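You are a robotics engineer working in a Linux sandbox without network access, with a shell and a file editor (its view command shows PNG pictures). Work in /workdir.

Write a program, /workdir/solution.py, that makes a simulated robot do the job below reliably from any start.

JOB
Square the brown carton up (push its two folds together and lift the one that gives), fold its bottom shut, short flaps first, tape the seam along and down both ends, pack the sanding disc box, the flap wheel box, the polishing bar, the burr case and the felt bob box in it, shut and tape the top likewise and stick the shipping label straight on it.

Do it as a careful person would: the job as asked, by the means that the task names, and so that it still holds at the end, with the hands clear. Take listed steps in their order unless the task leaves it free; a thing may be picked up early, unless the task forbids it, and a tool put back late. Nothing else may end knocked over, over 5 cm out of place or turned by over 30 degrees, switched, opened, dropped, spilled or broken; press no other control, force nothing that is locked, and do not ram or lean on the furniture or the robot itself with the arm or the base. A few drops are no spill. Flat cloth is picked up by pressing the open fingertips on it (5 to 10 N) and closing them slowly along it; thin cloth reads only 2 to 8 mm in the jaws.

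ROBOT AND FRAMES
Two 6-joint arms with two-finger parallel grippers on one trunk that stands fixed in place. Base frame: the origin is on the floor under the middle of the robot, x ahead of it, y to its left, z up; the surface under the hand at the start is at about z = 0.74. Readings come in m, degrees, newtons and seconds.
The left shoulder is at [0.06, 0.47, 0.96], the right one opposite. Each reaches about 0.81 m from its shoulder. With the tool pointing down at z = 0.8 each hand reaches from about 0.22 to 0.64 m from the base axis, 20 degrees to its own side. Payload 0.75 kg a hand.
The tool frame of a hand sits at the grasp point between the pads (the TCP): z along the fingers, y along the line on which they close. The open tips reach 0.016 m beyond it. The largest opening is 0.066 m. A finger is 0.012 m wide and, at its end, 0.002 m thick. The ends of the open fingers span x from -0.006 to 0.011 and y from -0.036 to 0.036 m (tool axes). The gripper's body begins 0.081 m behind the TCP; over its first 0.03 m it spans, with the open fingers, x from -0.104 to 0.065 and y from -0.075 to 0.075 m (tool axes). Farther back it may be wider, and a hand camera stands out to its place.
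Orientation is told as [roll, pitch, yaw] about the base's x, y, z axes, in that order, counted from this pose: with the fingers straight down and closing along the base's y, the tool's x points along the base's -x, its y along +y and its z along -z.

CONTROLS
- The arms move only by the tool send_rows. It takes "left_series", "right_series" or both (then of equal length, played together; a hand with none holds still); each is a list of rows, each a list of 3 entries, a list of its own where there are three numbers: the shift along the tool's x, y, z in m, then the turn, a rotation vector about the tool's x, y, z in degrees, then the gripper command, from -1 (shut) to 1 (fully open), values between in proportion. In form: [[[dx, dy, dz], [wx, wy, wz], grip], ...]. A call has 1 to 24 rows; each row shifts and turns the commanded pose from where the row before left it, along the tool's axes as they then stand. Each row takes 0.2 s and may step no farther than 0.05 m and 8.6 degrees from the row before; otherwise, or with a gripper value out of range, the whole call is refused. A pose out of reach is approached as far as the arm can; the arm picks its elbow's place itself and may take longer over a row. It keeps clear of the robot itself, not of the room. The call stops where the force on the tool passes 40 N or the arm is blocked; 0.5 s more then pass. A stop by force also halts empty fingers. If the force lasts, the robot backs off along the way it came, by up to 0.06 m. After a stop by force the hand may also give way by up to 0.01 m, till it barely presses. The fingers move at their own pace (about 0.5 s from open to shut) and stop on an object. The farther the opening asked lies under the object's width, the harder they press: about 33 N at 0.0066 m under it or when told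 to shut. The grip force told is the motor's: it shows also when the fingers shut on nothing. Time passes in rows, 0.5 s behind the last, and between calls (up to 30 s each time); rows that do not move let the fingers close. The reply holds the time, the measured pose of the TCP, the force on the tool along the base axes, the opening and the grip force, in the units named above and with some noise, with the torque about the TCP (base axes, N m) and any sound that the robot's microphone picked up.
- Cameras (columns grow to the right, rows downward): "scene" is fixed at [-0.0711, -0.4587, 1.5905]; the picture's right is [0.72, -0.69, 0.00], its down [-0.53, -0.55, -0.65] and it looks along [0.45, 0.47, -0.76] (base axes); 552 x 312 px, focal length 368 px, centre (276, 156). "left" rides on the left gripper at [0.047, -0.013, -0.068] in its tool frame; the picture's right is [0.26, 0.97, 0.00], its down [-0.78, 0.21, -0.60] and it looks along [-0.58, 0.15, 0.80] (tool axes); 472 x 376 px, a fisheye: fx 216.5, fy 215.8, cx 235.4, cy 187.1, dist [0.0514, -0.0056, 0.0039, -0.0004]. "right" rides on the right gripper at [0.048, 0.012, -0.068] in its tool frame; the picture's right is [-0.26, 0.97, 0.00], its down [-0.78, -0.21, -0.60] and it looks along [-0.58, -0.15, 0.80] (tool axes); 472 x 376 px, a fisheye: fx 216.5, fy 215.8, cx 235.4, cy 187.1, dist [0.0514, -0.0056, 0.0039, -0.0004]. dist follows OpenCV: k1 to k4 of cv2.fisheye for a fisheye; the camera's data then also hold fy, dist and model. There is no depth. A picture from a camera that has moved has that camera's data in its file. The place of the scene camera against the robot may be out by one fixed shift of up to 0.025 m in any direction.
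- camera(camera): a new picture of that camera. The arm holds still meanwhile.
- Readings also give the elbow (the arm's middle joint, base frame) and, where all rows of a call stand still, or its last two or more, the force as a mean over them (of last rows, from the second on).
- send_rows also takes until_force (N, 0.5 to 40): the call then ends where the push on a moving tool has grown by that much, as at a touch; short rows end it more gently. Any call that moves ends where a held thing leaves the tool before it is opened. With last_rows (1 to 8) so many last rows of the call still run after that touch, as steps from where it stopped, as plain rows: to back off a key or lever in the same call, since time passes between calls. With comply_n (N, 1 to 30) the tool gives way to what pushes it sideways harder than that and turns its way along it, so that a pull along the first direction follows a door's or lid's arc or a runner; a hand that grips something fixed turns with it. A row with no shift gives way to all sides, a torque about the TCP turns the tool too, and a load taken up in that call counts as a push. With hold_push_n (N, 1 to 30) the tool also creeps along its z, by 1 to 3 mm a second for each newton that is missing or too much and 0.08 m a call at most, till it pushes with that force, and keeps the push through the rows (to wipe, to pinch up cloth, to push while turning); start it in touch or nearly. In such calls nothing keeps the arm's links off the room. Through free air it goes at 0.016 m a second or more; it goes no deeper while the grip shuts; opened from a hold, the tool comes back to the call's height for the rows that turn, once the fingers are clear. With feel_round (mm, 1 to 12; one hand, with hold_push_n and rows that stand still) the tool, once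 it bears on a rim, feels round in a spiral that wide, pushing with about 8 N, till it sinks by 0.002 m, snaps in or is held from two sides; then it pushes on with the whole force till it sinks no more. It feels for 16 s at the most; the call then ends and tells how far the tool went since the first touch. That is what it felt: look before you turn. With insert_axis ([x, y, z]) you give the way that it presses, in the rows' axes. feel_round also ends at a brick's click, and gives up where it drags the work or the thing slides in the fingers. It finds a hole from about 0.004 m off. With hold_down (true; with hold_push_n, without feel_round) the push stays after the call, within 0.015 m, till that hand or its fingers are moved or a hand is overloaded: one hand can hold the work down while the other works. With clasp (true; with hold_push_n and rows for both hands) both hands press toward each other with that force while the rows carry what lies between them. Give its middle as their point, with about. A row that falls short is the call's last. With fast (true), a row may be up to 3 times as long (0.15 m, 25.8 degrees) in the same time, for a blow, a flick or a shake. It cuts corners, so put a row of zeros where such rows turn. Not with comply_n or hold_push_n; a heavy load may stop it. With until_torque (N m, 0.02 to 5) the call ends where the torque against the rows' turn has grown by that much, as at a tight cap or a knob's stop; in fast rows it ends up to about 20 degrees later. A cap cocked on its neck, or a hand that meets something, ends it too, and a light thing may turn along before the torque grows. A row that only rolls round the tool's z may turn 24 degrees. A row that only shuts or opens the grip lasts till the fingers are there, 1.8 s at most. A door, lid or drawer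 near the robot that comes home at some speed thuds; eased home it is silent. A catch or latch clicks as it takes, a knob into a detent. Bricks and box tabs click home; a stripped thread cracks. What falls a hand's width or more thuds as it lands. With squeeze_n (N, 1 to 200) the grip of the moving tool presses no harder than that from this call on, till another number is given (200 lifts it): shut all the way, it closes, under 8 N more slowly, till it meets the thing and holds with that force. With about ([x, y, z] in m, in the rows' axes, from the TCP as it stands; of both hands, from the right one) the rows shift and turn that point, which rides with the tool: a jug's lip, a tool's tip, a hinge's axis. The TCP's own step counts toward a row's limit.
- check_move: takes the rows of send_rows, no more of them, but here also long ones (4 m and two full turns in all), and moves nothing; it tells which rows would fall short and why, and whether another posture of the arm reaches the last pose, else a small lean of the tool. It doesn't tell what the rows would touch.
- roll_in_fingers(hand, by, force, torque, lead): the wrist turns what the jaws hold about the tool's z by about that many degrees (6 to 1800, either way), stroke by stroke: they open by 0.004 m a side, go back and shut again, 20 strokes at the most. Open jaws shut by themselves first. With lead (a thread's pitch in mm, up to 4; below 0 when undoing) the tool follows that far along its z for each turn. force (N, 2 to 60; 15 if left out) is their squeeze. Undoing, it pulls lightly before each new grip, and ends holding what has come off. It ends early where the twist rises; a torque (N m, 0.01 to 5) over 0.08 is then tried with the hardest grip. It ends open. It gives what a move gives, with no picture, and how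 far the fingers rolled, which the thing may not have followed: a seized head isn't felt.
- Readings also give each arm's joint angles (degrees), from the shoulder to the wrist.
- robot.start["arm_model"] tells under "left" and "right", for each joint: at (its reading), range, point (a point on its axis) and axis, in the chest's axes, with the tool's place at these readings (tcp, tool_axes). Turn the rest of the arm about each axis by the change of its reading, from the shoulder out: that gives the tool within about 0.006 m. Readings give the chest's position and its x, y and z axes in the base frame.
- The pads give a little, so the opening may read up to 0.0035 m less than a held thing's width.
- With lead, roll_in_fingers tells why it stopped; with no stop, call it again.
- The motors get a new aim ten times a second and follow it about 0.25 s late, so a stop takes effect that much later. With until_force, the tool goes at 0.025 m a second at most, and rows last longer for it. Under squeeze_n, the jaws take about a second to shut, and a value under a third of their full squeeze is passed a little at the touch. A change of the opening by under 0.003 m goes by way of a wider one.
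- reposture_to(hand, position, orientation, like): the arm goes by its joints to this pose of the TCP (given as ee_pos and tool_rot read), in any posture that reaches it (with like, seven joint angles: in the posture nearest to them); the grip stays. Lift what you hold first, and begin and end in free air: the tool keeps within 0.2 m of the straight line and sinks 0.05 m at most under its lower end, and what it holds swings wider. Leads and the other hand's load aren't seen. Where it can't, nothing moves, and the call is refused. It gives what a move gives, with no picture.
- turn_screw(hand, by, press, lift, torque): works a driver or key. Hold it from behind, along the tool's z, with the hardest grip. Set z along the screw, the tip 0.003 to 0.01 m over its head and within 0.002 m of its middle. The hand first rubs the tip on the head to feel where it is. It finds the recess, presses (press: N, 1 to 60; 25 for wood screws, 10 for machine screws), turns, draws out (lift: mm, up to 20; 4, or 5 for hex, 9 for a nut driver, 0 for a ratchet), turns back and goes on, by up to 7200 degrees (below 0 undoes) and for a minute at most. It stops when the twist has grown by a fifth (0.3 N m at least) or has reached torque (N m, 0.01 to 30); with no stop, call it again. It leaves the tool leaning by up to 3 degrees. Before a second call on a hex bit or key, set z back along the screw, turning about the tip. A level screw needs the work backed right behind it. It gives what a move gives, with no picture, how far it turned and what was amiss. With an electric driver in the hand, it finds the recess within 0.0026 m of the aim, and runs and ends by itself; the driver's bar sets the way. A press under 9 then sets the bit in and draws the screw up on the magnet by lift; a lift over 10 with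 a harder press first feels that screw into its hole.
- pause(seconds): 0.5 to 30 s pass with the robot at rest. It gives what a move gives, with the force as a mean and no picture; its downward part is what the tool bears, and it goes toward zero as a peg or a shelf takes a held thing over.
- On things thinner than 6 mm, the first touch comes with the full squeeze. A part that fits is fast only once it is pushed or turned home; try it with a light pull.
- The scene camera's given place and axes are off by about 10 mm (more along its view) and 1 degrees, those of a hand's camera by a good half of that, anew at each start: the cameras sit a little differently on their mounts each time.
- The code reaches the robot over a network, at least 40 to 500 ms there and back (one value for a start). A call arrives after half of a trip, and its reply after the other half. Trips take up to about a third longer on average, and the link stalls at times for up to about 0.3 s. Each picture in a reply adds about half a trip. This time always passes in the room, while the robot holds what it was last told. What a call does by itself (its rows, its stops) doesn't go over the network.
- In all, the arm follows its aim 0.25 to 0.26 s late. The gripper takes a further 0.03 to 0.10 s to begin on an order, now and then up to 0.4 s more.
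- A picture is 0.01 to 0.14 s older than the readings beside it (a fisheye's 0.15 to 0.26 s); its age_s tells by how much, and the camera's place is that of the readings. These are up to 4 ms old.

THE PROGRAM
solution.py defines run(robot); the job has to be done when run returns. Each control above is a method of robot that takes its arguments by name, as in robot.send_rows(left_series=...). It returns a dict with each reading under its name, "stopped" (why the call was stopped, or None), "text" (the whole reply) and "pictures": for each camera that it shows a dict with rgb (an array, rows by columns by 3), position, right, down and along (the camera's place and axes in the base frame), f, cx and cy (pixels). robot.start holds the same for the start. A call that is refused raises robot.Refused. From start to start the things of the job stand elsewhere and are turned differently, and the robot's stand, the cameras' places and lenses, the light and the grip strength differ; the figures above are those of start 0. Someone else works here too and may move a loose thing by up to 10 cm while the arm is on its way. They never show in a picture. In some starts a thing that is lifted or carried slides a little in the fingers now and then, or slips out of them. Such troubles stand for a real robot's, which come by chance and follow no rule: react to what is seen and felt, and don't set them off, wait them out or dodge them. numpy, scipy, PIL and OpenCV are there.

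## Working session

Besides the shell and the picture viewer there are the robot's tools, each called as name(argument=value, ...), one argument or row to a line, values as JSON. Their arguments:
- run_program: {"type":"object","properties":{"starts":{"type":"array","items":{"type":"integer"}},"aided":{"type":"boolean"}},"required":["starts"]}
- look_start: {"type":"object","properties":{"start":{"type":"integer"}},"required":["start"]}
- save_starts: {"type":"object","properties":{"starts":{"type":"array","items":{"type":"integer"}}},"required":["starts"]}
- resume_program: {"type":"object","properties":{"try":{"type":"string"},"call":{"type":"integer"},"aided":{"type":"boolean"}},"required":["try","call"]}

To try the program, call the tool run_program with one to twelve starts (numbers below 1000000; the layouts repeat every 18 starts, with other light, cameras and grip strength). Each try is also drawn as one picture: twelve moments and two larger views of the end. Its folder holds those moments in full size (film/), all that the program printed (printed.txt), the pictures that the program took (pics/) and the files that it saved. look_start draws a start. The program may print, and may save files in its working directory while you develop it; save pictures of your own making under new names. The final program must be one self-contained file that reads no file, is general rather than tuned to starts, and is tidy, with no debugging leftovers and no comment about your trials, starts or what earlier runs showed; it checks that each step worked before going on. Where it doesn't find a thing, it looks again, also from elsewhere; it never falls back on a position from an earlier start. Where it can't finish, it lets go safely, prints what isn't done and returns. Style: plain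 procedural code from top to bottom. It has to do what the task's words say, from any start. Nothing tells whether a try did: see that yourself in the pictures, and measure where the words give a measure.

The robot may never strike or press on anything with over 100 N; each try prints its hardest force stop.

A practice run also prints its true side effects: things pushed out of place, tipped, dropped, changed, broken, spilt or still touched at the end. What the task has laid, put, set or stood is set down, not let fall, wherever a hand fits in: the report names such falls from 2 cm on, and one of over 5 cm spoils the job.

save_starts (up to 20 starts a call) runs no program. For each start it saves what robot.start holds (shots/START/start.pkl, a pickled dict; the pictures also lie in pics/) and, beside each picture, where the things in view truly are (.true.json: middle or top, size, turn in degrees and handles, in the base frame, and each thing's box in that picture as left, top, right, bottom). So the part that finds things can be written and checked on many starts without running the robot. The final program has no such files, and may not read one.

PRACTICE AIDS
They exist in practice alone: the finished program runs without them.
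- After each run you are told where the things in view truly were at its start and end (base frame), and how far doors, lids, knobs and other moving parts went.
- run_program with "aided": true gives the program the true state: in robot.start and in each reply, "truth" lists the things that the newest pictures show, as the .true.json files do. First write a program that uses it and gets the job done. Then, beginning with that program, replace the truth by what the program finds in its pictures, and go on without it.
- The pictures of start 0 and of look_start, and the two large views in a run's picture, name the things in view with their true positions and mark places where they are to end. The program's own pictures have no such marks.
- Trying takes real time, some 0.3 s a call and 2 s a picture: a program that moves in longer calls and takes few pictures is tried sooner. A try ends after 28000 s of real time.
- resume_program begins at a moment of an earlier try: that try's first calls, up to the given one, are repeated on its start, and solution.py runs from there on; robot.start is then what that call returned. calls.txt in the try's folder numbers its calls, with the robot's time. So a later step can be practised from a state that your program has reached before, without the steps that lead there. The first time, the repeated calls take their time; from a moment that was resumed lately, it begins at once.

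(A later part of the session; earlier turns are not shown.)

```bash
cd /workdir; cat src/b_vision.py
```

```text
# ---------------------------------------------------------------- seeing

DARK, BENCH, GREY, WHITE, CARD, ORANGE, YELLOW, RED, GREEN, BLUE, HIDDEN = range(11)
CORNERS = grid([-1, 1], [-1, 1], [-1, 1])
EDGES = np.array([(a, b) for a in CORNERS for b in CORNERS if (b >= a).all() and (b - a).sum() == 2])


def tints(rgb):
    """How much warmer and how much greener than grey the pixels are."""
    r, g, b = np.moveaxis(np.log(rgb + 6), -1, 0)
    return r - b, g - (r + b) / 2


def camera_pose(picture):
    u, _, vt = np.linalg.svd(np.column_stack([picture['right'], picture['down'], picture['along']]))
    T = shifted(picture['position'])
    T[:3, :3] = u @ vt
    return T


def bent(angle, lens):
    return angle * np.polyval(np.r_[lens['dist'][::-1], 1], angle ** 2)


def set_up_camera(hand):
    """The camera's mount, and a white balance that gives the blue bench a standard colour."""
    start = S.robot.start
    picture, model = start['pictures'][hand], start['arm_model'][hand]
    tool = shifted(np.add(model['tcp'], start['chest position']))
    tool[:3, :3] = np.transpose(model['tool_axes'])
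    mount = inverse(tool) @ camera_pose(picture)
    S.mount[hand] = shifted(mount[:3, 3]) @ turned(rotation_of(mount))
    S.lens[hand] = {key: picture[key] for key in ('f', 'fy', 'cx', 'cy', 'dist')}


def balance(rgb):
    warm, green = tints(rgb)
    bench = (warm < -0.12) & (warm > -0.55) & (np.abs(green) < 0.07) & (rgb[..., 2] > 60)
    if not bench.any():
        return np.ones(3)
    bench &= np.abs(warm - np.percentile(warm[bench], 30)) < 0.06
    return vec(100, 118, 140) / np.median(rgb[bench], axis=0)


def eye(hand, q, errors):
    """The true pose of a hand's camera at these joint readings."""
    tool = tool_pose(q + errors[:6], SHOULDER[hand] + errors[6:9])
    return tool @ shifted(errors[9:12]) @ S.mount[hand] @ turned(errors[12:15])


def take_view(hand):
    picture = S.robot.camera(camera=hand)['pictures'][hand]
    rgb = cv2.GaussianBlur(picture['rgb'].astype(np.float32), (0, 0), 0.8)
    if hand not in S.gain:
        S.gain[hand] = balance(rgb).astype(np.float32)
    rgb *= S.gain[hand]
    (warm, green), bright = tints(rgb), rgb.max(-1)
    kind = np.select([bright < 28, green < -0.22, (green > 0.33) & (warm > 0.8), green > 0.3, warm < -0.68, warm > 0.85,
                      warm > 0.28, bright < 75, warm < -0.19, rgb.min(-1) > 150],
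                     [DARK, RED, YELLOW, GREEN, BLUE, ORANGE, CARD, DARK, BENCH, WHITE], GREY).astype(np.uint8)
    for printed in (BLUE, WHITE):
        kind[cv2.morphologyEx((kind == printed).astype(np.uint8), cv2.MORPH_CLOSE, np.ones((9, 9))) > 0] = printed
    kind[S.fingers.get(hand, False)] = HIDDEN
    q = joints_for(hand, shifted(S.base[hand] - SHOULDER[hand]) @ camera_pose(picture) @ inverse(S.mount[hand]),
                   np.sign(S.q[hand][4]))
    return SimpleNamespace(hand=hand, rgb=rgb, kind=kind, q=q, pose=eye(hand, q, S.errors[hand]))


def project(view, points):
    lens = S.lens[view.hand]
    p = (points - view.pose[:3, 3]) @ view.pose[:3, :3]
    aside = norm(p[..., :2]) + 1e-12
    scale = bent(np.minimum(np.arctan2(aside, p[..., 2]), 1.8), lens) / aside
    return p[..., :2] * scale[..., None] * [lens['f'], lens['fy']] + [lens['cx'], lens['cy']]


def rays(view, pixels):
    lens = S.lens[view.hand]
    p = (pixels - vec(lens['cx'], lens['cy'])) / [lens['f'], lens['fy']]
    angles = np.linspace(0, 1.8, 300)
    angle = np.interp(norm(p), bent(angles, lens), angles)[..., None]
    return np.concatenate([unit(p) * np.sin(angle), np.cos(angle)], -1) @ view.pose[:3, :3].T


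def on_level(view, pixels, z):
    """Where the rays of these pixels come down to height z."""
    d = rays(view, pixels)
    return view.pose[:3, 3] + d * ((z - view.pose[2, 3]) / np.minimum(d[..., 2:], -1e-3))


def sample(image, pixels, order=0):
    return ndimage.map_coordinates(image, [pixels[..., 1], pixels[..., 0]], order=order, cval=HIDDEN)


def depths(blocks, origin, directions):
    """How far each ray runs before it meets one of the blocks."""
    out = np.full(len(directions), np.inf)
    for T, half in blocks:
        slope = 1 / (T[:3, :3].T @ directions.T + 1e-12)
        middle, span = ((T[:3, 3] - origin) @ T[:3, :3])[:, None] * slope, half[:, None] * np.abs(slope)
        enter, leave = (middle - span).max(0), (middle + span).min(0)
        out = np.where((enter < leave) & (enter > 0), np.minimum(out, enter), out)
    return out


def points_on(blocks, which, local):
    T = np.array([T for T, _ in blocks])[which]
    return np.einsum('nij,nj->ni', T[:, :3, :3], local) + T[:, :3, 3]


def silhouette(blocks, view, pitch):
    """Points on the outline of the blocks as the view sees it: their block, place on it, pixel and outward normal."""
    which, local, ahead = [], [], []
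    for k, (_, half) in enumerate(blocks):
        for a, b in EDGES * half:
            count = round(norm(b - a) / pitch)
            which += [k] * count
            local.append(a + (b - a) * (np.arange(count)[:, None] + 0.5) / max(count, 1))
            ahead.append(local[-1] + unit(b - a) * 0.001)
    which, local, origin = np.array(which), np.vstack(local), view.pose[:3, 3]
    points, ahead = points_on(blocks, which, local), points_on(blocks, which, np.vstack(ahead))
    aside = unit(np.cross(ahead - points, points - origin))
    free = [np.isinf(depths(blocks, origin, points + aside * d - origin)) for d in (1e-5, 0.005, -1e-5, -0.005)]
    side = 1.0 * (free[0] & free[1]) - (free[2] & free[3])
    keep = side != 0
    pixels = project(view, points[keep])
    normals = unit(project(view, ahead[keep]) - pixels)[:, ::-1] * [1, -1]
    outward = project(view, (points + aside * side[:, None] * 0.001)[keep]) - pixels
    return which[keep], local[keep], pixels, normals * np.sign((normals * outward).sum(1))[:, None]


def match_edges(thing, blocks, view, reach):
    """Pairs points of the outline with the nearest place where the thing's colours give way to the background."""
    which, local, pixels, normals = silhouette(blocks, view, thing.pitch)
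    offsets = np.arange(-reach - 3, reach + 3.01, 0.25)
    across = pixels[:, None] + normals[:, None] * offsets[:, None]
    kind = sample(view.kind, across)
    inside, outside = np.isin(kind, thing.colours), np.isin(kind, thing.ground)
    rgb = np.stack([sample(view.rgb[..., c], across, 1) for c in range(3)], -1)
    rgb -= thing.shading * rgb.mean(-1, keepdims=True)
    strength = norm(rgb[:, 15:-9] - rgb[:, 9:-15]) * inside[:, 2:-22] * outside[:, 24:]
    offsets = offsets[12:-12]
    peak = offsets[(strength / (1 + (offsets / (reach + 3)) ** 2)).argmax(1)]
    weights = strength ** 4 * (np.abs(offsets - peak[:, None]) <= 1.5)
    found = strength.max(1) > 5
    offset = (weights @ offsets)[found] / weights.sum(1)[found]
    return SimpleNamespace(view=view, which=which[found], local=local[found], normals=normals[found],
                           pixels=pixels[found] + normals[found] * offset[:, None])


def edge_errors(blocks, matches):
    return np.concatenate([((project(m.view, points_on(blocks, m.which, m.local)) - m.pixels) * m.normals).sum(1) for m in matches])


def improve(errors, x, guess, spread, tolerance):
    """A few steps of robust least squares from x, which is believed to lie within spread of guess."""
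    free = np.flatnonzero(spread)
    now = errors(x)
    J = np.column_stack([(errors(x + 0.001 * spread[i] * np.eye(len(x))[i]) - now) / 0.001 for i in free])
    step = np.zeros(len(free))
    for _ in range(6):
        weights = 0.3 / (1 + ((now + J @ step) / tolerance) ** 2) / max(1, tolerance) ** 2
        step = -np.linalg.solve(J.T * weights @ J + np.eye(len(free)), J.T @ (weights * now) + (x - guess)[free] / spread[free])
    x = x.copy()
    x[free] += step * spread[free]
    return x


def fit_edges(thing, shape, x, guess, spread, views, reaches=(10, 6, 3, 2)):
    """The figures x for which the outline of the blocks shape(x) lies best on the edges in the views."""
    for reach in reaches:
        matches = [match_edges(thing, shape(x), view, reach) for view in views]
        x = improve(lambda y: edge_errors(shape(y), matches), x, guess, spread, reach / 3)
    return x


def evidence(thing, view, centre, radius, count=1200):
    """Rays of a view that pass near centre, each with +1 where it shows the thing and -1 where the background."""
    towards = centre - view.pose[:3, 3]
    step = max(1, int(400 * min(1.0, radius / norm(towards)) / math.sqrt(count)))
    kind = view.kind[::step, ::step]
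    votes = 1.0 * np.isin(kind, thing.colours) - np.isin(kind, thing.ground)
    directions = rays(view, np.argwhere(votes)[:, ::-1] * step)
    near = (norm(np.cross(directions, towards)) < radius) & (directions @ towards > 0)
    return view.pose[:3, 3], directions[near], votes[votes != 0][near]


def support(blocks, proofs):
    return sum(votes[np.isfinite(depths(blocks, origin, directions))].sum() for origin, directions, votes in proofs)


def agreement(thing, blocks, views):
    """The share of the outline that the views bear out, of what they show of it, and that length in metres."""
    good = bad = 0
    for view in views:
        _, _, pixels, normals = silhouette(blocks, view, thing.pitch)
        inner, outer = sample(view.kind, pixels - 3 * normals), sample(view.kind, pixels + 3.5 * normals)
        good += (np.isin(inner, thing.colours) & np.isin(outer, thing.ground)).sum()
        bad += (np.isin(inner, thing.ground) | np.isin(outer, thing.colours)).sum()
    return good / max(1, good + bad), good * thing.pitch


# ---------------------------------------------------------------- the things

def block(centre, size, yaw=0):
    """A block from its centre and size in millimetres."""
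    return shifted(vec(*centre) / 1000) @ turned(UP, yaw), vec(*size) / 2000


def moved(T, blocks):
    return [(T @ pose, half) for pose, half in blocks]


def corners_of(blocks):
    return np.vstack([apply(T, CORNERS * half) for T, half in blocks])


def thing(name, colours, ground, shape=(), level=0.0, hull=(), turns=180, sides=(0,), pitch=0.005, shading=0.85):
    """Shape is what shows in its colours, hull what the hands must keep clear of, level its origin's height."""
    return SimpleNamespace(name=name, colours=colours, ground=ground, shape=shape, level=TABLE + level, hull=hull or shape,
                           turns=turns, sides=[turned(EX, roll) for roll in sides], pitch=pitch, shading=shading)


def item(name, colours, size, slot, ground=(BENCH, CARD), shading=0.85):
    it = thing(name, colours, ground, [block(ZERO, size)], size[2] / 2000, shading=shading)
    it.size, it.slot = vec(*size) / 1000, vec(*slot) / 1000
    return it


ITEMS = [item('sanding disc box', [RED], (56, 56, 38), (75, 36)),
         item('flap wheel box', [YELLOW], (90, 46, 36), (-55, -40)),
         item('polishing bar', [GREEN], (100, 36, 26), (50, -42)),
         item('burr case', [BLUE], (80, 45, 22), (-1, 37)),
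         item('felt bob box', [WHITE, GREY], (54, 44, 34), (-76, 38), shading=0.6)]
LABEL = thing('label', [WHITE], [DARK, BENCH, GREY], [block(ZERO, (90, 60, 0.2))], 0.075,
              [block((38, 0, -38), (124, 126, 80)), block(ZERO, (106, 76, 16))], shading=0)
GUN = thing('tape gun', [RED, ORANGE], [BENCH, GREY, WHITE],
            [block(ZERO, (104, 20.7, 48), a) for a in np.arange(0, 180, 22.5)] + [block((-124.5, -27, -2), (127, 19.4, 31))], 0.03,
            [block(ZERO, (106, 60, 60), a) for a in (30, 90, 150)]
            + [block((60, -35, 0), (116, 76, 60)), block((-120, -27, -7), (142, 20, 46))], turns=360, sides=(0, 180))
HANDLE_AND_HUB = thing('handle and hub', [RED], [ORANGE, CARD],
                       [block((0, 0, 26), (73, 14.5, 1), a) for a in np.arange(0, 180, 22.5)] + GUN.shape[-1:])
CARTON = thing('carton', [CARD], [BENCH, GREY, WHITE], pitch=0.008)
HALF_LENGTH, HALF_WIDTH, BOARD = 0.11, 0.075, 0.0035
LONG_HINGE, SHORT_HINGE, LONG_FLAP, SHORT_FLAP = 0.0485, 0.044, 0.0753, 0.0772
LID, FLOOR = LONG_HINGE + BOARD, 0.001 - SHORT_HINGE

# The carton's figures: x, y, yaw, how far it is out of square, the angles of its upper and lower flaps,
# and its roll: 90 when it lies with the upper flaps toward the robot.
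SHEAR, UPPER, SHORT, LONG, LOWER, ROLL = 3, slice(4, 8), slice(4, 6), slice(6, 8), slice(8, 12), 12


def wall_frames(shear):
    """For the walls at +x, -x, +y and -y: a frame on the middle of the inner face, with y pointing out of the carton."""
    end = shifted(HALF_LENGTH, 0, 0) @ turned(UP, -90 - shear)
    side = shifted(HALF_WIDTH * sin(shear), HALF_WIDTH * cos(shear), 0)
    return [end, turned(UP, 180) @ end, side, turned(UP, 180) @ side]


def level_frame(box):
    """An upright frame at the carton's middle."""
    standing = LID if box[LOWER].mean() > 45 else LONG_HINGE + LONG_FLAP
    return placed(*box[:3], TABLE + (BOARD + HALF_WIDTH * cos(box[SHEAR]) if box[ROLL] else standing))


def carton_blocks(box):
    """Walls and flaps. The flaps' angles count inward from straight, in the order of the walls."""
    pose, blocks = level_frame(box) @ turned(EX, box[ROLL]), []
    for k, wall in enumerate(wall_frames(box[SHEAR])):
        half, hinge, length = (HALF_WIDTH, SHORT_HINGE, SHORT_FLAP) if k < 2 else (HALF_LENGTH, LONG_HINGE, LONG_FLAP)
        blocks.append((pose @ wall @ shifted(0, BOARD / 2, 0), vec(half, BOARD / 2, hinge)))
        for end, angle in ((1, box[UPPER][k]), (-1, box[LOWER][k])):
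            flap = pose @ wall @ shifted(0, 0, end * hinge) @ turned(EX, end * angle) @ shifted(0, BOARD / 2, end * length / 2)
            blocks.append((flap, vec(half - 0.003, BOARD / 2, length / 2)))
    return blocks


def carton_hull(box):
    T = level_frame(box)
    points = apply(inverse(T), corners_of(carton_blocks(box)))
    return T @ shifted((points.max(0) + points.min(0)) / 2), (points.max(0) - points.min(0)) / 2


def changed(box, part, values):
    box = box.copy()
    box[part] = values
    return box


FLAT = vec(0, 0, 0, 88, *np.zeros(8), 90)
FLAT_BLOCKS = carton_blocks(FLAT)


def flat_carton(x):
    return moved(placed(x[0], x[1], x[2], 0), FLAT_BLOCKS)


def flat_slab(x):
    return [(placed(x[0], x[1], x[2], TABLE + 0.007), vec(0.185, 0.123, 0.004))]
```

```bash
cd /workdir; cat src/c_survey.py
```

```text
# ---------------------------------------------------------------- calibration

ERROR_SPREAD = np.r_[1.5, 0.5, 0.5, 3, 3, 3, [0.005] * 3, [0.007] * 3, [0.5] * 3]    # joints, stand, camera mount


def spot_flat_carton(views):
    proofs = [evidence(CARTON, view, vec(0.42, 0.03, TABLE), 0.4) for view in views]
    x, cost = best_figures(lambda y: -support(flat_slab(y), proofs), vec(0.4, 0.03, -90),
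                           vec(0.22, -0.2, -150), vec(0.62, 0.25, -30), 30)
    if cost > -100:
        raise Trouble('the flat carton is not in sight')
    return x


def varied_postures(hand, target, count):
    """Postures, as unlike each other as can be, in which the hand's camera sees the target."""
    Q = S.random.uniform(LOWEST + 8, HIGHEST - 5, (150000, 6))
    Q[:, 0] = (50 + Q[:, 0] * 0.3) * SIDE[hand]
    T = tool_pose(Q, S.base[hand])
    lens = T[:, :3, 3] + T[:, :3, :3] @ S.mount[hand][:3, 3]
    d = np.einsum('nij,ni->nj', T[:, :3, :3], target - lens)
    ahead, aside = atan(-d[:, 0], d[:, 2]), atan(d[:, 1], norm(d[:, ::2])) + 5 * SIDE[hand]
    Q = Q[(np.abs(norm(d) - 0.32) < 0.1) & (ahead > 0) & (ahead < 45) & (np.abs(aside) < np.where(ahead > 30, 10, 25))
          & (lens[:, 2] > TABLE + 0.55 * norm(d)) & (np.abs(Q[:, 4]) > 15)]
    Q = Q[gaps(*body(hand, Q, OPEN, load_of()), blocks_but()).min(1) > 0.035]
    chosen = [S.q[hand]]
    for _ in range(count):
        chosen.append(Q[np.min([norm((Q - q) * [2, 2, 1, 1, 1, 0.6]) for q in chosen], axis=0).argmax()])
    for k in range(1, count):
        chosen[k:] = sorted(chosen[k:], key=lambda q: np.abs(q - chosen[k - 1]).max())
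    return chosen[1:]


def outline_in(view, flat):
    """The flat carton's outline in a view whose own pose is only roughly known."""
    def shape(x):
        return moved(shifted(x[0], x[1], TABLE + x[3]) @ turned(vec(x[4], x[5], 0)) @ placed(0, 0, x[2], -TABLE), FLAT_BLOCKS)

    proofs = [evidence(CARTON, view, vec(flat[0], flat[1], TABLE), 0.3)]
    x, _ = best_figures(lambda y: -support(flat_slab(y), proofs), flat, flat - [0.06, 0.06, 14], flat + [0.06, 0.06, 14], 12)
    x = np.r_[x, ZERO]
    blocks = shape(fit_edges(CARTON, shape, x, x, vec(0.03, 0.03, 6, 0.02, 4, 4), [view], (16, 10, 6, 3, 2, 2)))
    return match_edges(CARTON, blocks, view, 2) if agreement(CARTON, blocks, [view])[0] > 0.8 else None


def fit_arm_errors(views, flat):
    """Finds the arms' errors for which all views put the flat carton in one place."""
    matches = [match for match in (outline_in(view, flat) for view in views) if match]

    def errors(x):
        for view in views:
            view.pose = eye(view.hand, view.q, x[4:19] if view.hand == 'left' else x[19:])
        return edge_errors(flat_carton(x), matches) + x[3]

    x = guess = np.r_[flat, np.zeros(31)]
    for tolerance in (8, 2, 0.6, 0.6):
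        x = improve(errors, x, guess, np.r_[0.05, 0.05, 10, 0.3, ERROR_SPREAD, ERROR_SPREAD], tolerance)
    if (np.abs(errors(x)) < 1.5).mean() < 0.88 or len(matches) < 0.7 * len(views):
        raise Trouble('the views of the flat carton do not agree')
    for hand, found in zip(HANDS, (x[4:19], x[19:])):
        S.q[hand] = S.q[hand] + (found - S.errors[hand])[:6]
        S.errors[hand], S.base[hand] = found, SHOULDER[hand] + found[6:9]
    return x[:3]


def calibrate():
    """Looks at the flat carton in many postures, to learn how the joints misread and how the cameras sit."""
    views = []
    for y in (0.2, 0.45):
        go_open({hand: shifted(0.34, -y * SIDE[hand], 1.0) @ pointing(0, 90) for hand in HANDS})
        views += [take_view(hand) for hand in HANDS]
    flat = spot_flat_carton(views[:2])
    for hand in HANDS:
        rest(OTHER[hand])
        for q in varied_postures(hand, vec(flat[0], flat[1], TABLE), 11):
            travel({hand: q})
            views.append(take_view(hand))
    believe(changed(FLAT, slice(3), fit_arm_errors(views, flat)))
    return views


# ---------------------------------------------------------------- finding things

def viewpoint(target, azimuth, elevation, distance):
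    """The tool pose in which the hand's camera sees the target from there, just clear of the fingers."""
    return shifted(target) @ pointing(azimuth, elevation) @ shifted(0, 0, -distance) @ turned(EY, 14) @ shifted(-0.047, 0, 0.068)


def look(target, hands, elevation, distance, turn=0):
    """Views of the target from about the side of each hand's shoulder, turned round it by that much."""
    goals = {hand: meant(hand) for hand in HANDS if hand not in hands}
    for hand in hands:
        tried = []
        for a, e, d in grid([-30, -15, 0, 15, 30], [-15, 0, 15], [0, 0.06]):
            goals[hand] = viewpoint(target, bearing(hand, target) + turn + a, elevation + e, distance + d)
            traces = trace([beat(**{name: act(T, OPEN) for name, T in goals.items()})])
            tried.append((strain(traces, blocks_but(), loads=S.load) + 0.02 * norm([a / 20, e / 15, d / 0.06]), goals[hand]))
        goals[hand] = min(tried, key=lambda t: t[0])[1]
    go_open({hand: goals[hand] for hand in hands})
    return [take_view(hand) for hand in hands]


def patches(it, view):
    """Places on the bench where the view shows the thing's colours at about its size."""
    mask = cv2.morphologyEx(np.isin(view.kind, it.colours).astype(np.uint8), cv2.MORPH_CLOSE, np.ones((3, 3)))
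    _, _, stats, pixels = cv2.connectedComponentsWithStats(cv2.morphologyEx(mask, cv2.MORPH_OPEN, np.ones((5, 5))))
    places = on_level(view, pixels[1:], it.level)
    areas = stats[1:, 4] * (norm(places - view.pose[:3, 3]) / S.lens[view.hand]['f']) ** 2
    return places[(areas > 0.0008) & (areas < 0.02) & (np.abs(places[:, 0] - 0.5) < 0.33) & (np.abs(places[:, 1] - 0.03) < 0.66)]


def refine(it, pose, views):
    """The thing's pose near the given one, and a score that is 0 where the views do not bear it out."""
    def shape(y):
        return moved(pose @ placed(*y, 0), it.shape)

    x = fit_edges(it, shape, ZERO, ZERO, vec(0.006, 0.006, 5), views, (7, 4, 3, 2))
    share, length = agreement(it, shape(x), views)
    pose = pose @ placed(*x, 0)
    whole = it is not GUN or any(sample(view.kind, project(view, apply(pose, GRIP_SPOT[None]))) == RED for view in views)
    return pose, length * share ** 6 if whole and share > 0.75 and length > 0.08 else 0


def locate(it, views):
    """The pose in which the thing's shape fits the views, or None."""
    taken = blocks_but(it.name, 'carton', 'unseen', 'wall')
    seen = [(place, view) for view in views for place in patches(it, view) if gaps(place[None], 0, taken).min() > 0.005]
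    fits = [(None, 0)]
    while seen and len(fits) <= 5 * len(it.sides):
        group = max(([(p, view) for p, view in seen if norm(p - place) < 0.04] for place, _ in seen), key=len)
        place = np.median([p for p, _ in group], axis=0)
        seen = [(p, view) for p, view in seen if norm(p - place) >= 0.04]
        near = sorted((view for _, view in group), key=lambda view: norm(view.pose[:3, 3] - place))[:5]
        proofs = [evidence(it, view, place, norm(corners_of(it.shape)).max() + 0.03) for view in near]
        guess, span = np.r_[place[:2], 0], vec(0.035, 0.035, it.turns / 2)
        for side in it.sides:
            x, _ = best_figures(lambda y: -support(moved(placed(*y, it.level) @ side, it.shape), proofs),
                                guess, guess - span, guess + span, 20)
            fits.append(refine(it, placed(*x, it.level) @ side, near))
    return max(fits, key=lambda fit: fit[1])[0]


def note_place(it, pose):
    S.pose[it.name], S.blocks[it.name] = pose, moved(pose, it.hull)


def search_for(it):
    """Looks all over the bench."""
    for x, y, _ in grid([0.36, 0.56], [-0.42, 0.45, 0.2, -0.2], [0]):
        hand = 'left' if y > 0 else 'right'
        rest(OTHER[hand])
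        pose = locate(it, look(vec(x, y, TABLE), [hand], 65, 0.32))
        if pose is not None:
            return note_place(it, pose)
    raise Trouble('the %s is not to be found' % it.name)


def review(views):
    """Notes loose things that the views show to have been moved, and tells whether there are any."""
    changes = 0
    for it in ITEMS + [GUN]:
        if it.name in S.blocks and it.name not in S.packed and not refine(it, S.pose[it.name], views)[1]:
            pose = locate(it, views)
            if pose is not None and 0.025 < norm((pose - S.pose[it.name])[:3, 3]) < 0.13:
                note_place(it, pose)
                changes += 1
    return changes > 0


def find(it, hand):
    """Takes a close look at a thing where it was last seen, and searches for it if it is gone."""
    for turn in (0, 25, -25, 0, 25):
        place = S.pose[it.name][:3, 3]
        target = apply(S.pose[it.name], -0.04 * EX) if it is GUN else place
        pose = locate(it, look(target, [hand], 70, 0.3 if it is GUN else 0.22, turn))
        if pose is not None:
            note_place(it, pose)
            if norm(pose[:3, 3] - place) < 0.03:
                return pose
        elif turn > 0:
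            search_for(it)
    raise Trouble('the %s is not to be made out' % it.name)


def is_in_place(it, view):
    """Whether the view shows the thing, and little of the background, where it was last seen."""
    origin, directions, votes = evidence(it, view, S.pose[it.name][:3, 3], 0.2, 6000)
    votes = votes[np.isfinite(depths(moved(S.pose[it.name], it.shape), origin, directions))]
    return votes.sum() > 0.4 * len(votes)


def reach_for(it, hand, planner):
    """Brings the open fingers round a thing and returns the plan for it. It looks on the way, as the thing may be moved."""
    for looks in range(3):
        go_to_start(planner().reaching)
        pose, score = refine(it, S.pose[it.name], [take_view(hand)])
        if score:
            note_place(it, pose)
        if score or looks:
            plan = planner()
            carry_out(plan.reaching[:2], plan.reaching[2:] + plan.lifting)
            if is_in_place(it, take_view(hand)):
                perform(plan.reaching[2:])
                return plan
            perform(plan.reaching[:1])
        find(it, hand)
    raise Trouble('the %s does not stay where it was seen' % it.name)


def map_bench(views):
    """Finds the bench's near edge, the wall at its left end and the foot of the leaflet that stands at the back."""
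    def votes(xs, ys):
        kinds = np.array([sample(view.kind, project(view, grid(xs, ys, [TABLE]))) for view in views]).reshape(-1, len(xs), len(ys))
        return (kinds == BENCH).sum(0), np.isin(kinds, [GREY, WHITE]).sum(0)

    ys = np.arange(0.57, 0.8, 0.005)
    bench, pale = votes(np.arange(0.33, 0.7, 0.02), ys)
    S.blocks['wall'] = [wall_at(ys[np.argmax((bench - 2 * pale).sum(0).cumsum())] - 0.003)]
    xs, ys = np.arange(0.12, 0.95, 0.005), np.arange(-0.35, 0.45, 0.02)
    bench, pale = votes(xs, ys)
    S.edge = xs[np.argmax((bench > pale + 1).mean(1) > 0.15)]
    covered = ndimage.binary_opening((pale > 8 * bench) & (xs > S.edge + 0.2)[:, None], np.ones((20, 10)))
    feet = vec(*[(xs[column.argmax()], y) for column, y in zip(covered.T, ys) if column.any()])
    if len(feet):
        slope = np.median(feet[6:, 0] - feet[:-6, 0]) / 0.12
        foot = placed(*np.median(feet, axis=0), -atan(slope, 1))
        S.blocks['leaflet'] = [(foot @ turned(EY, 26) @ shifted(0.05, 0, 0.15), vec(0.06, 0.23 + abs(np.ptp(feet[:, 1]) / 2 - 0.2), 0.16))]


def mask_fingers(hand, views):
    """What is dark in most of a camera's views is its own open fingers."""
    views = [view for view in views if view.hand == hand]
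    S.fingers[hand] = ndimage.binary_dilation(np.mean([view.kind == DARK for view in views], axis=0) > 0.7, iterations=4)
    for view in views:
        view.kind[S.fingers[hand]] = HIDDEN


def survey():
    """Calibrates both arms and finds everything on the bench."""
    for hand in HANDS:
        set_up_camera(hand)
        reposture(hand, S.q[hand])
    views = insist(calibrate)
    for hand in HANDS:
        mask_fingers(hand, views)
    map_bench(views)
    for it in [GUN, LABEL] + ITEMS:
        pose = locate(it, views)
        if pose is None:
            search_for(it)
        else:
            note_place(it, pose)
    del S.blocks['unseen']


def believe(*boxes):
    """The carton stands in one of these ways, most likely in the first."""
    S.boxes, S.box, S.blocks['carton'] = boxes, boxes[0], [carton_hull(box) for box in boxes]


def work(script, outcome, later=()):
    """Carries out a script that should leave the carton like outcome."""
    try:
        carry_out(script, later)
    finally:
        believe(outcome, S.box)


def fit_carton(guess, views, proofs):
    """The carton's figures near the guess that suit the views best, and how well they do."""
    def lack(box):
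        return 0.05 * np.abs(box - guess)[SHEAR:].sum() - support(carton_blocks(box), proofs)

    x, taped = guess, guess[LOWER].mean() > 45
    span = vec(0.11, 0.11, 30, 45 if guess[ROLL] and not taped else 12, *np.zeros(9))
    for share in (1, 0.2):
        x, _ = best_figures(lack, x, x - share * span, np.minimum(x + share * span, changed(x + 99, SHEAR, 88.5)), 12)
        for k in () if guess[ROLL] else (6, 7, 4, 5):
            x = min((changed(x, k, angle) for angle in [guess[k], *range(-60, 91, 6)]), key=lack)
    flaps = 0.1 if x[SHEAR] > 80 else 1
    spread = vec(0.01, 0.01, 4, 4 * flaps, *[6 * flaps] * 4, *[0 if taped else 2 * flaps] * 4, 0)
    x = fit_edges(CARTON, carton_blocks, x, x, spread, views, (8, 5, 3, 2))
    return x, -lack(x)


def see_carton():
    """Finds out how the carton stands now."""
    for turn, elevation, enough in ((0, 42, 0.85), (25, 55, 0.8), (-25, 55, 0.75), (10, 65, 0.7)):
        centre = level_frame(S.box)[:3, 3]
        views = S.views = look(centre, HANDS, elevation, 0.34, turn)
        review(views)
        proofs = [evidence(CARTON, view, centre, 0.3, 4000) for view in views]
        box, _ = max((fit_carton(guess, views, proofs) for guess in S.boxes), key=lambda fit: fit[1])
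        share, length = agreement(CARTON, carton_blocks(box), views)
        if share > enough and length > 0.4:
            return believe(box)
        if share > 0.5:
            believe(box, *S.boxes)
    raise Trouble('the carton is not to be made out')


# ---------------------------------------------------------------- trying again

def back_off():
    """Takes the hands off whatever they touch."""
    wait(1.5)
    for hand in HANDS:
        if has_lost_load(hand):
            let_go(hand, 0)
        room = gaps(*body(hand, S.q[hand][None], S.opening[hand], S.load[hand]), blocks_but() + [BENCH_TOP]).min()
        for rise, back in ((0.07, 0.03), (0.03, 0.04), (0.02, 0)) if room < 0.025 else ():
            T = shifted(0, 0, rise) @ meant(hand) @ shifted(0, 0, -back)
            try:
                perform([beat(0.006, **{hand: act(between(meant(hand), T, [0.2])[0], S.opening[hand])}),
                         beat(0.015, **{hand: act(T, S.opening[hand])})])
                break
            except Trouble:
                continue
        reposture(hand, S.q[hand])


def insist(action, *arguments, tries=3):
    for left in reversed(range(tries)):
        try:
            return action(*arguments)
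        except Trouble:
            back_off()
            if not left:
                raise


def work_until(done, action, *arguments, tries=3):
    """Works on the carton and looks at it, until it is as it should be."""
    for _ in range(tries):
        try:
            action(*arguments)
        except Trouble:
            back_off()
        see_carton()
        if done():
            return
    raise Trouble('the carton does not take the shape that it should')
```

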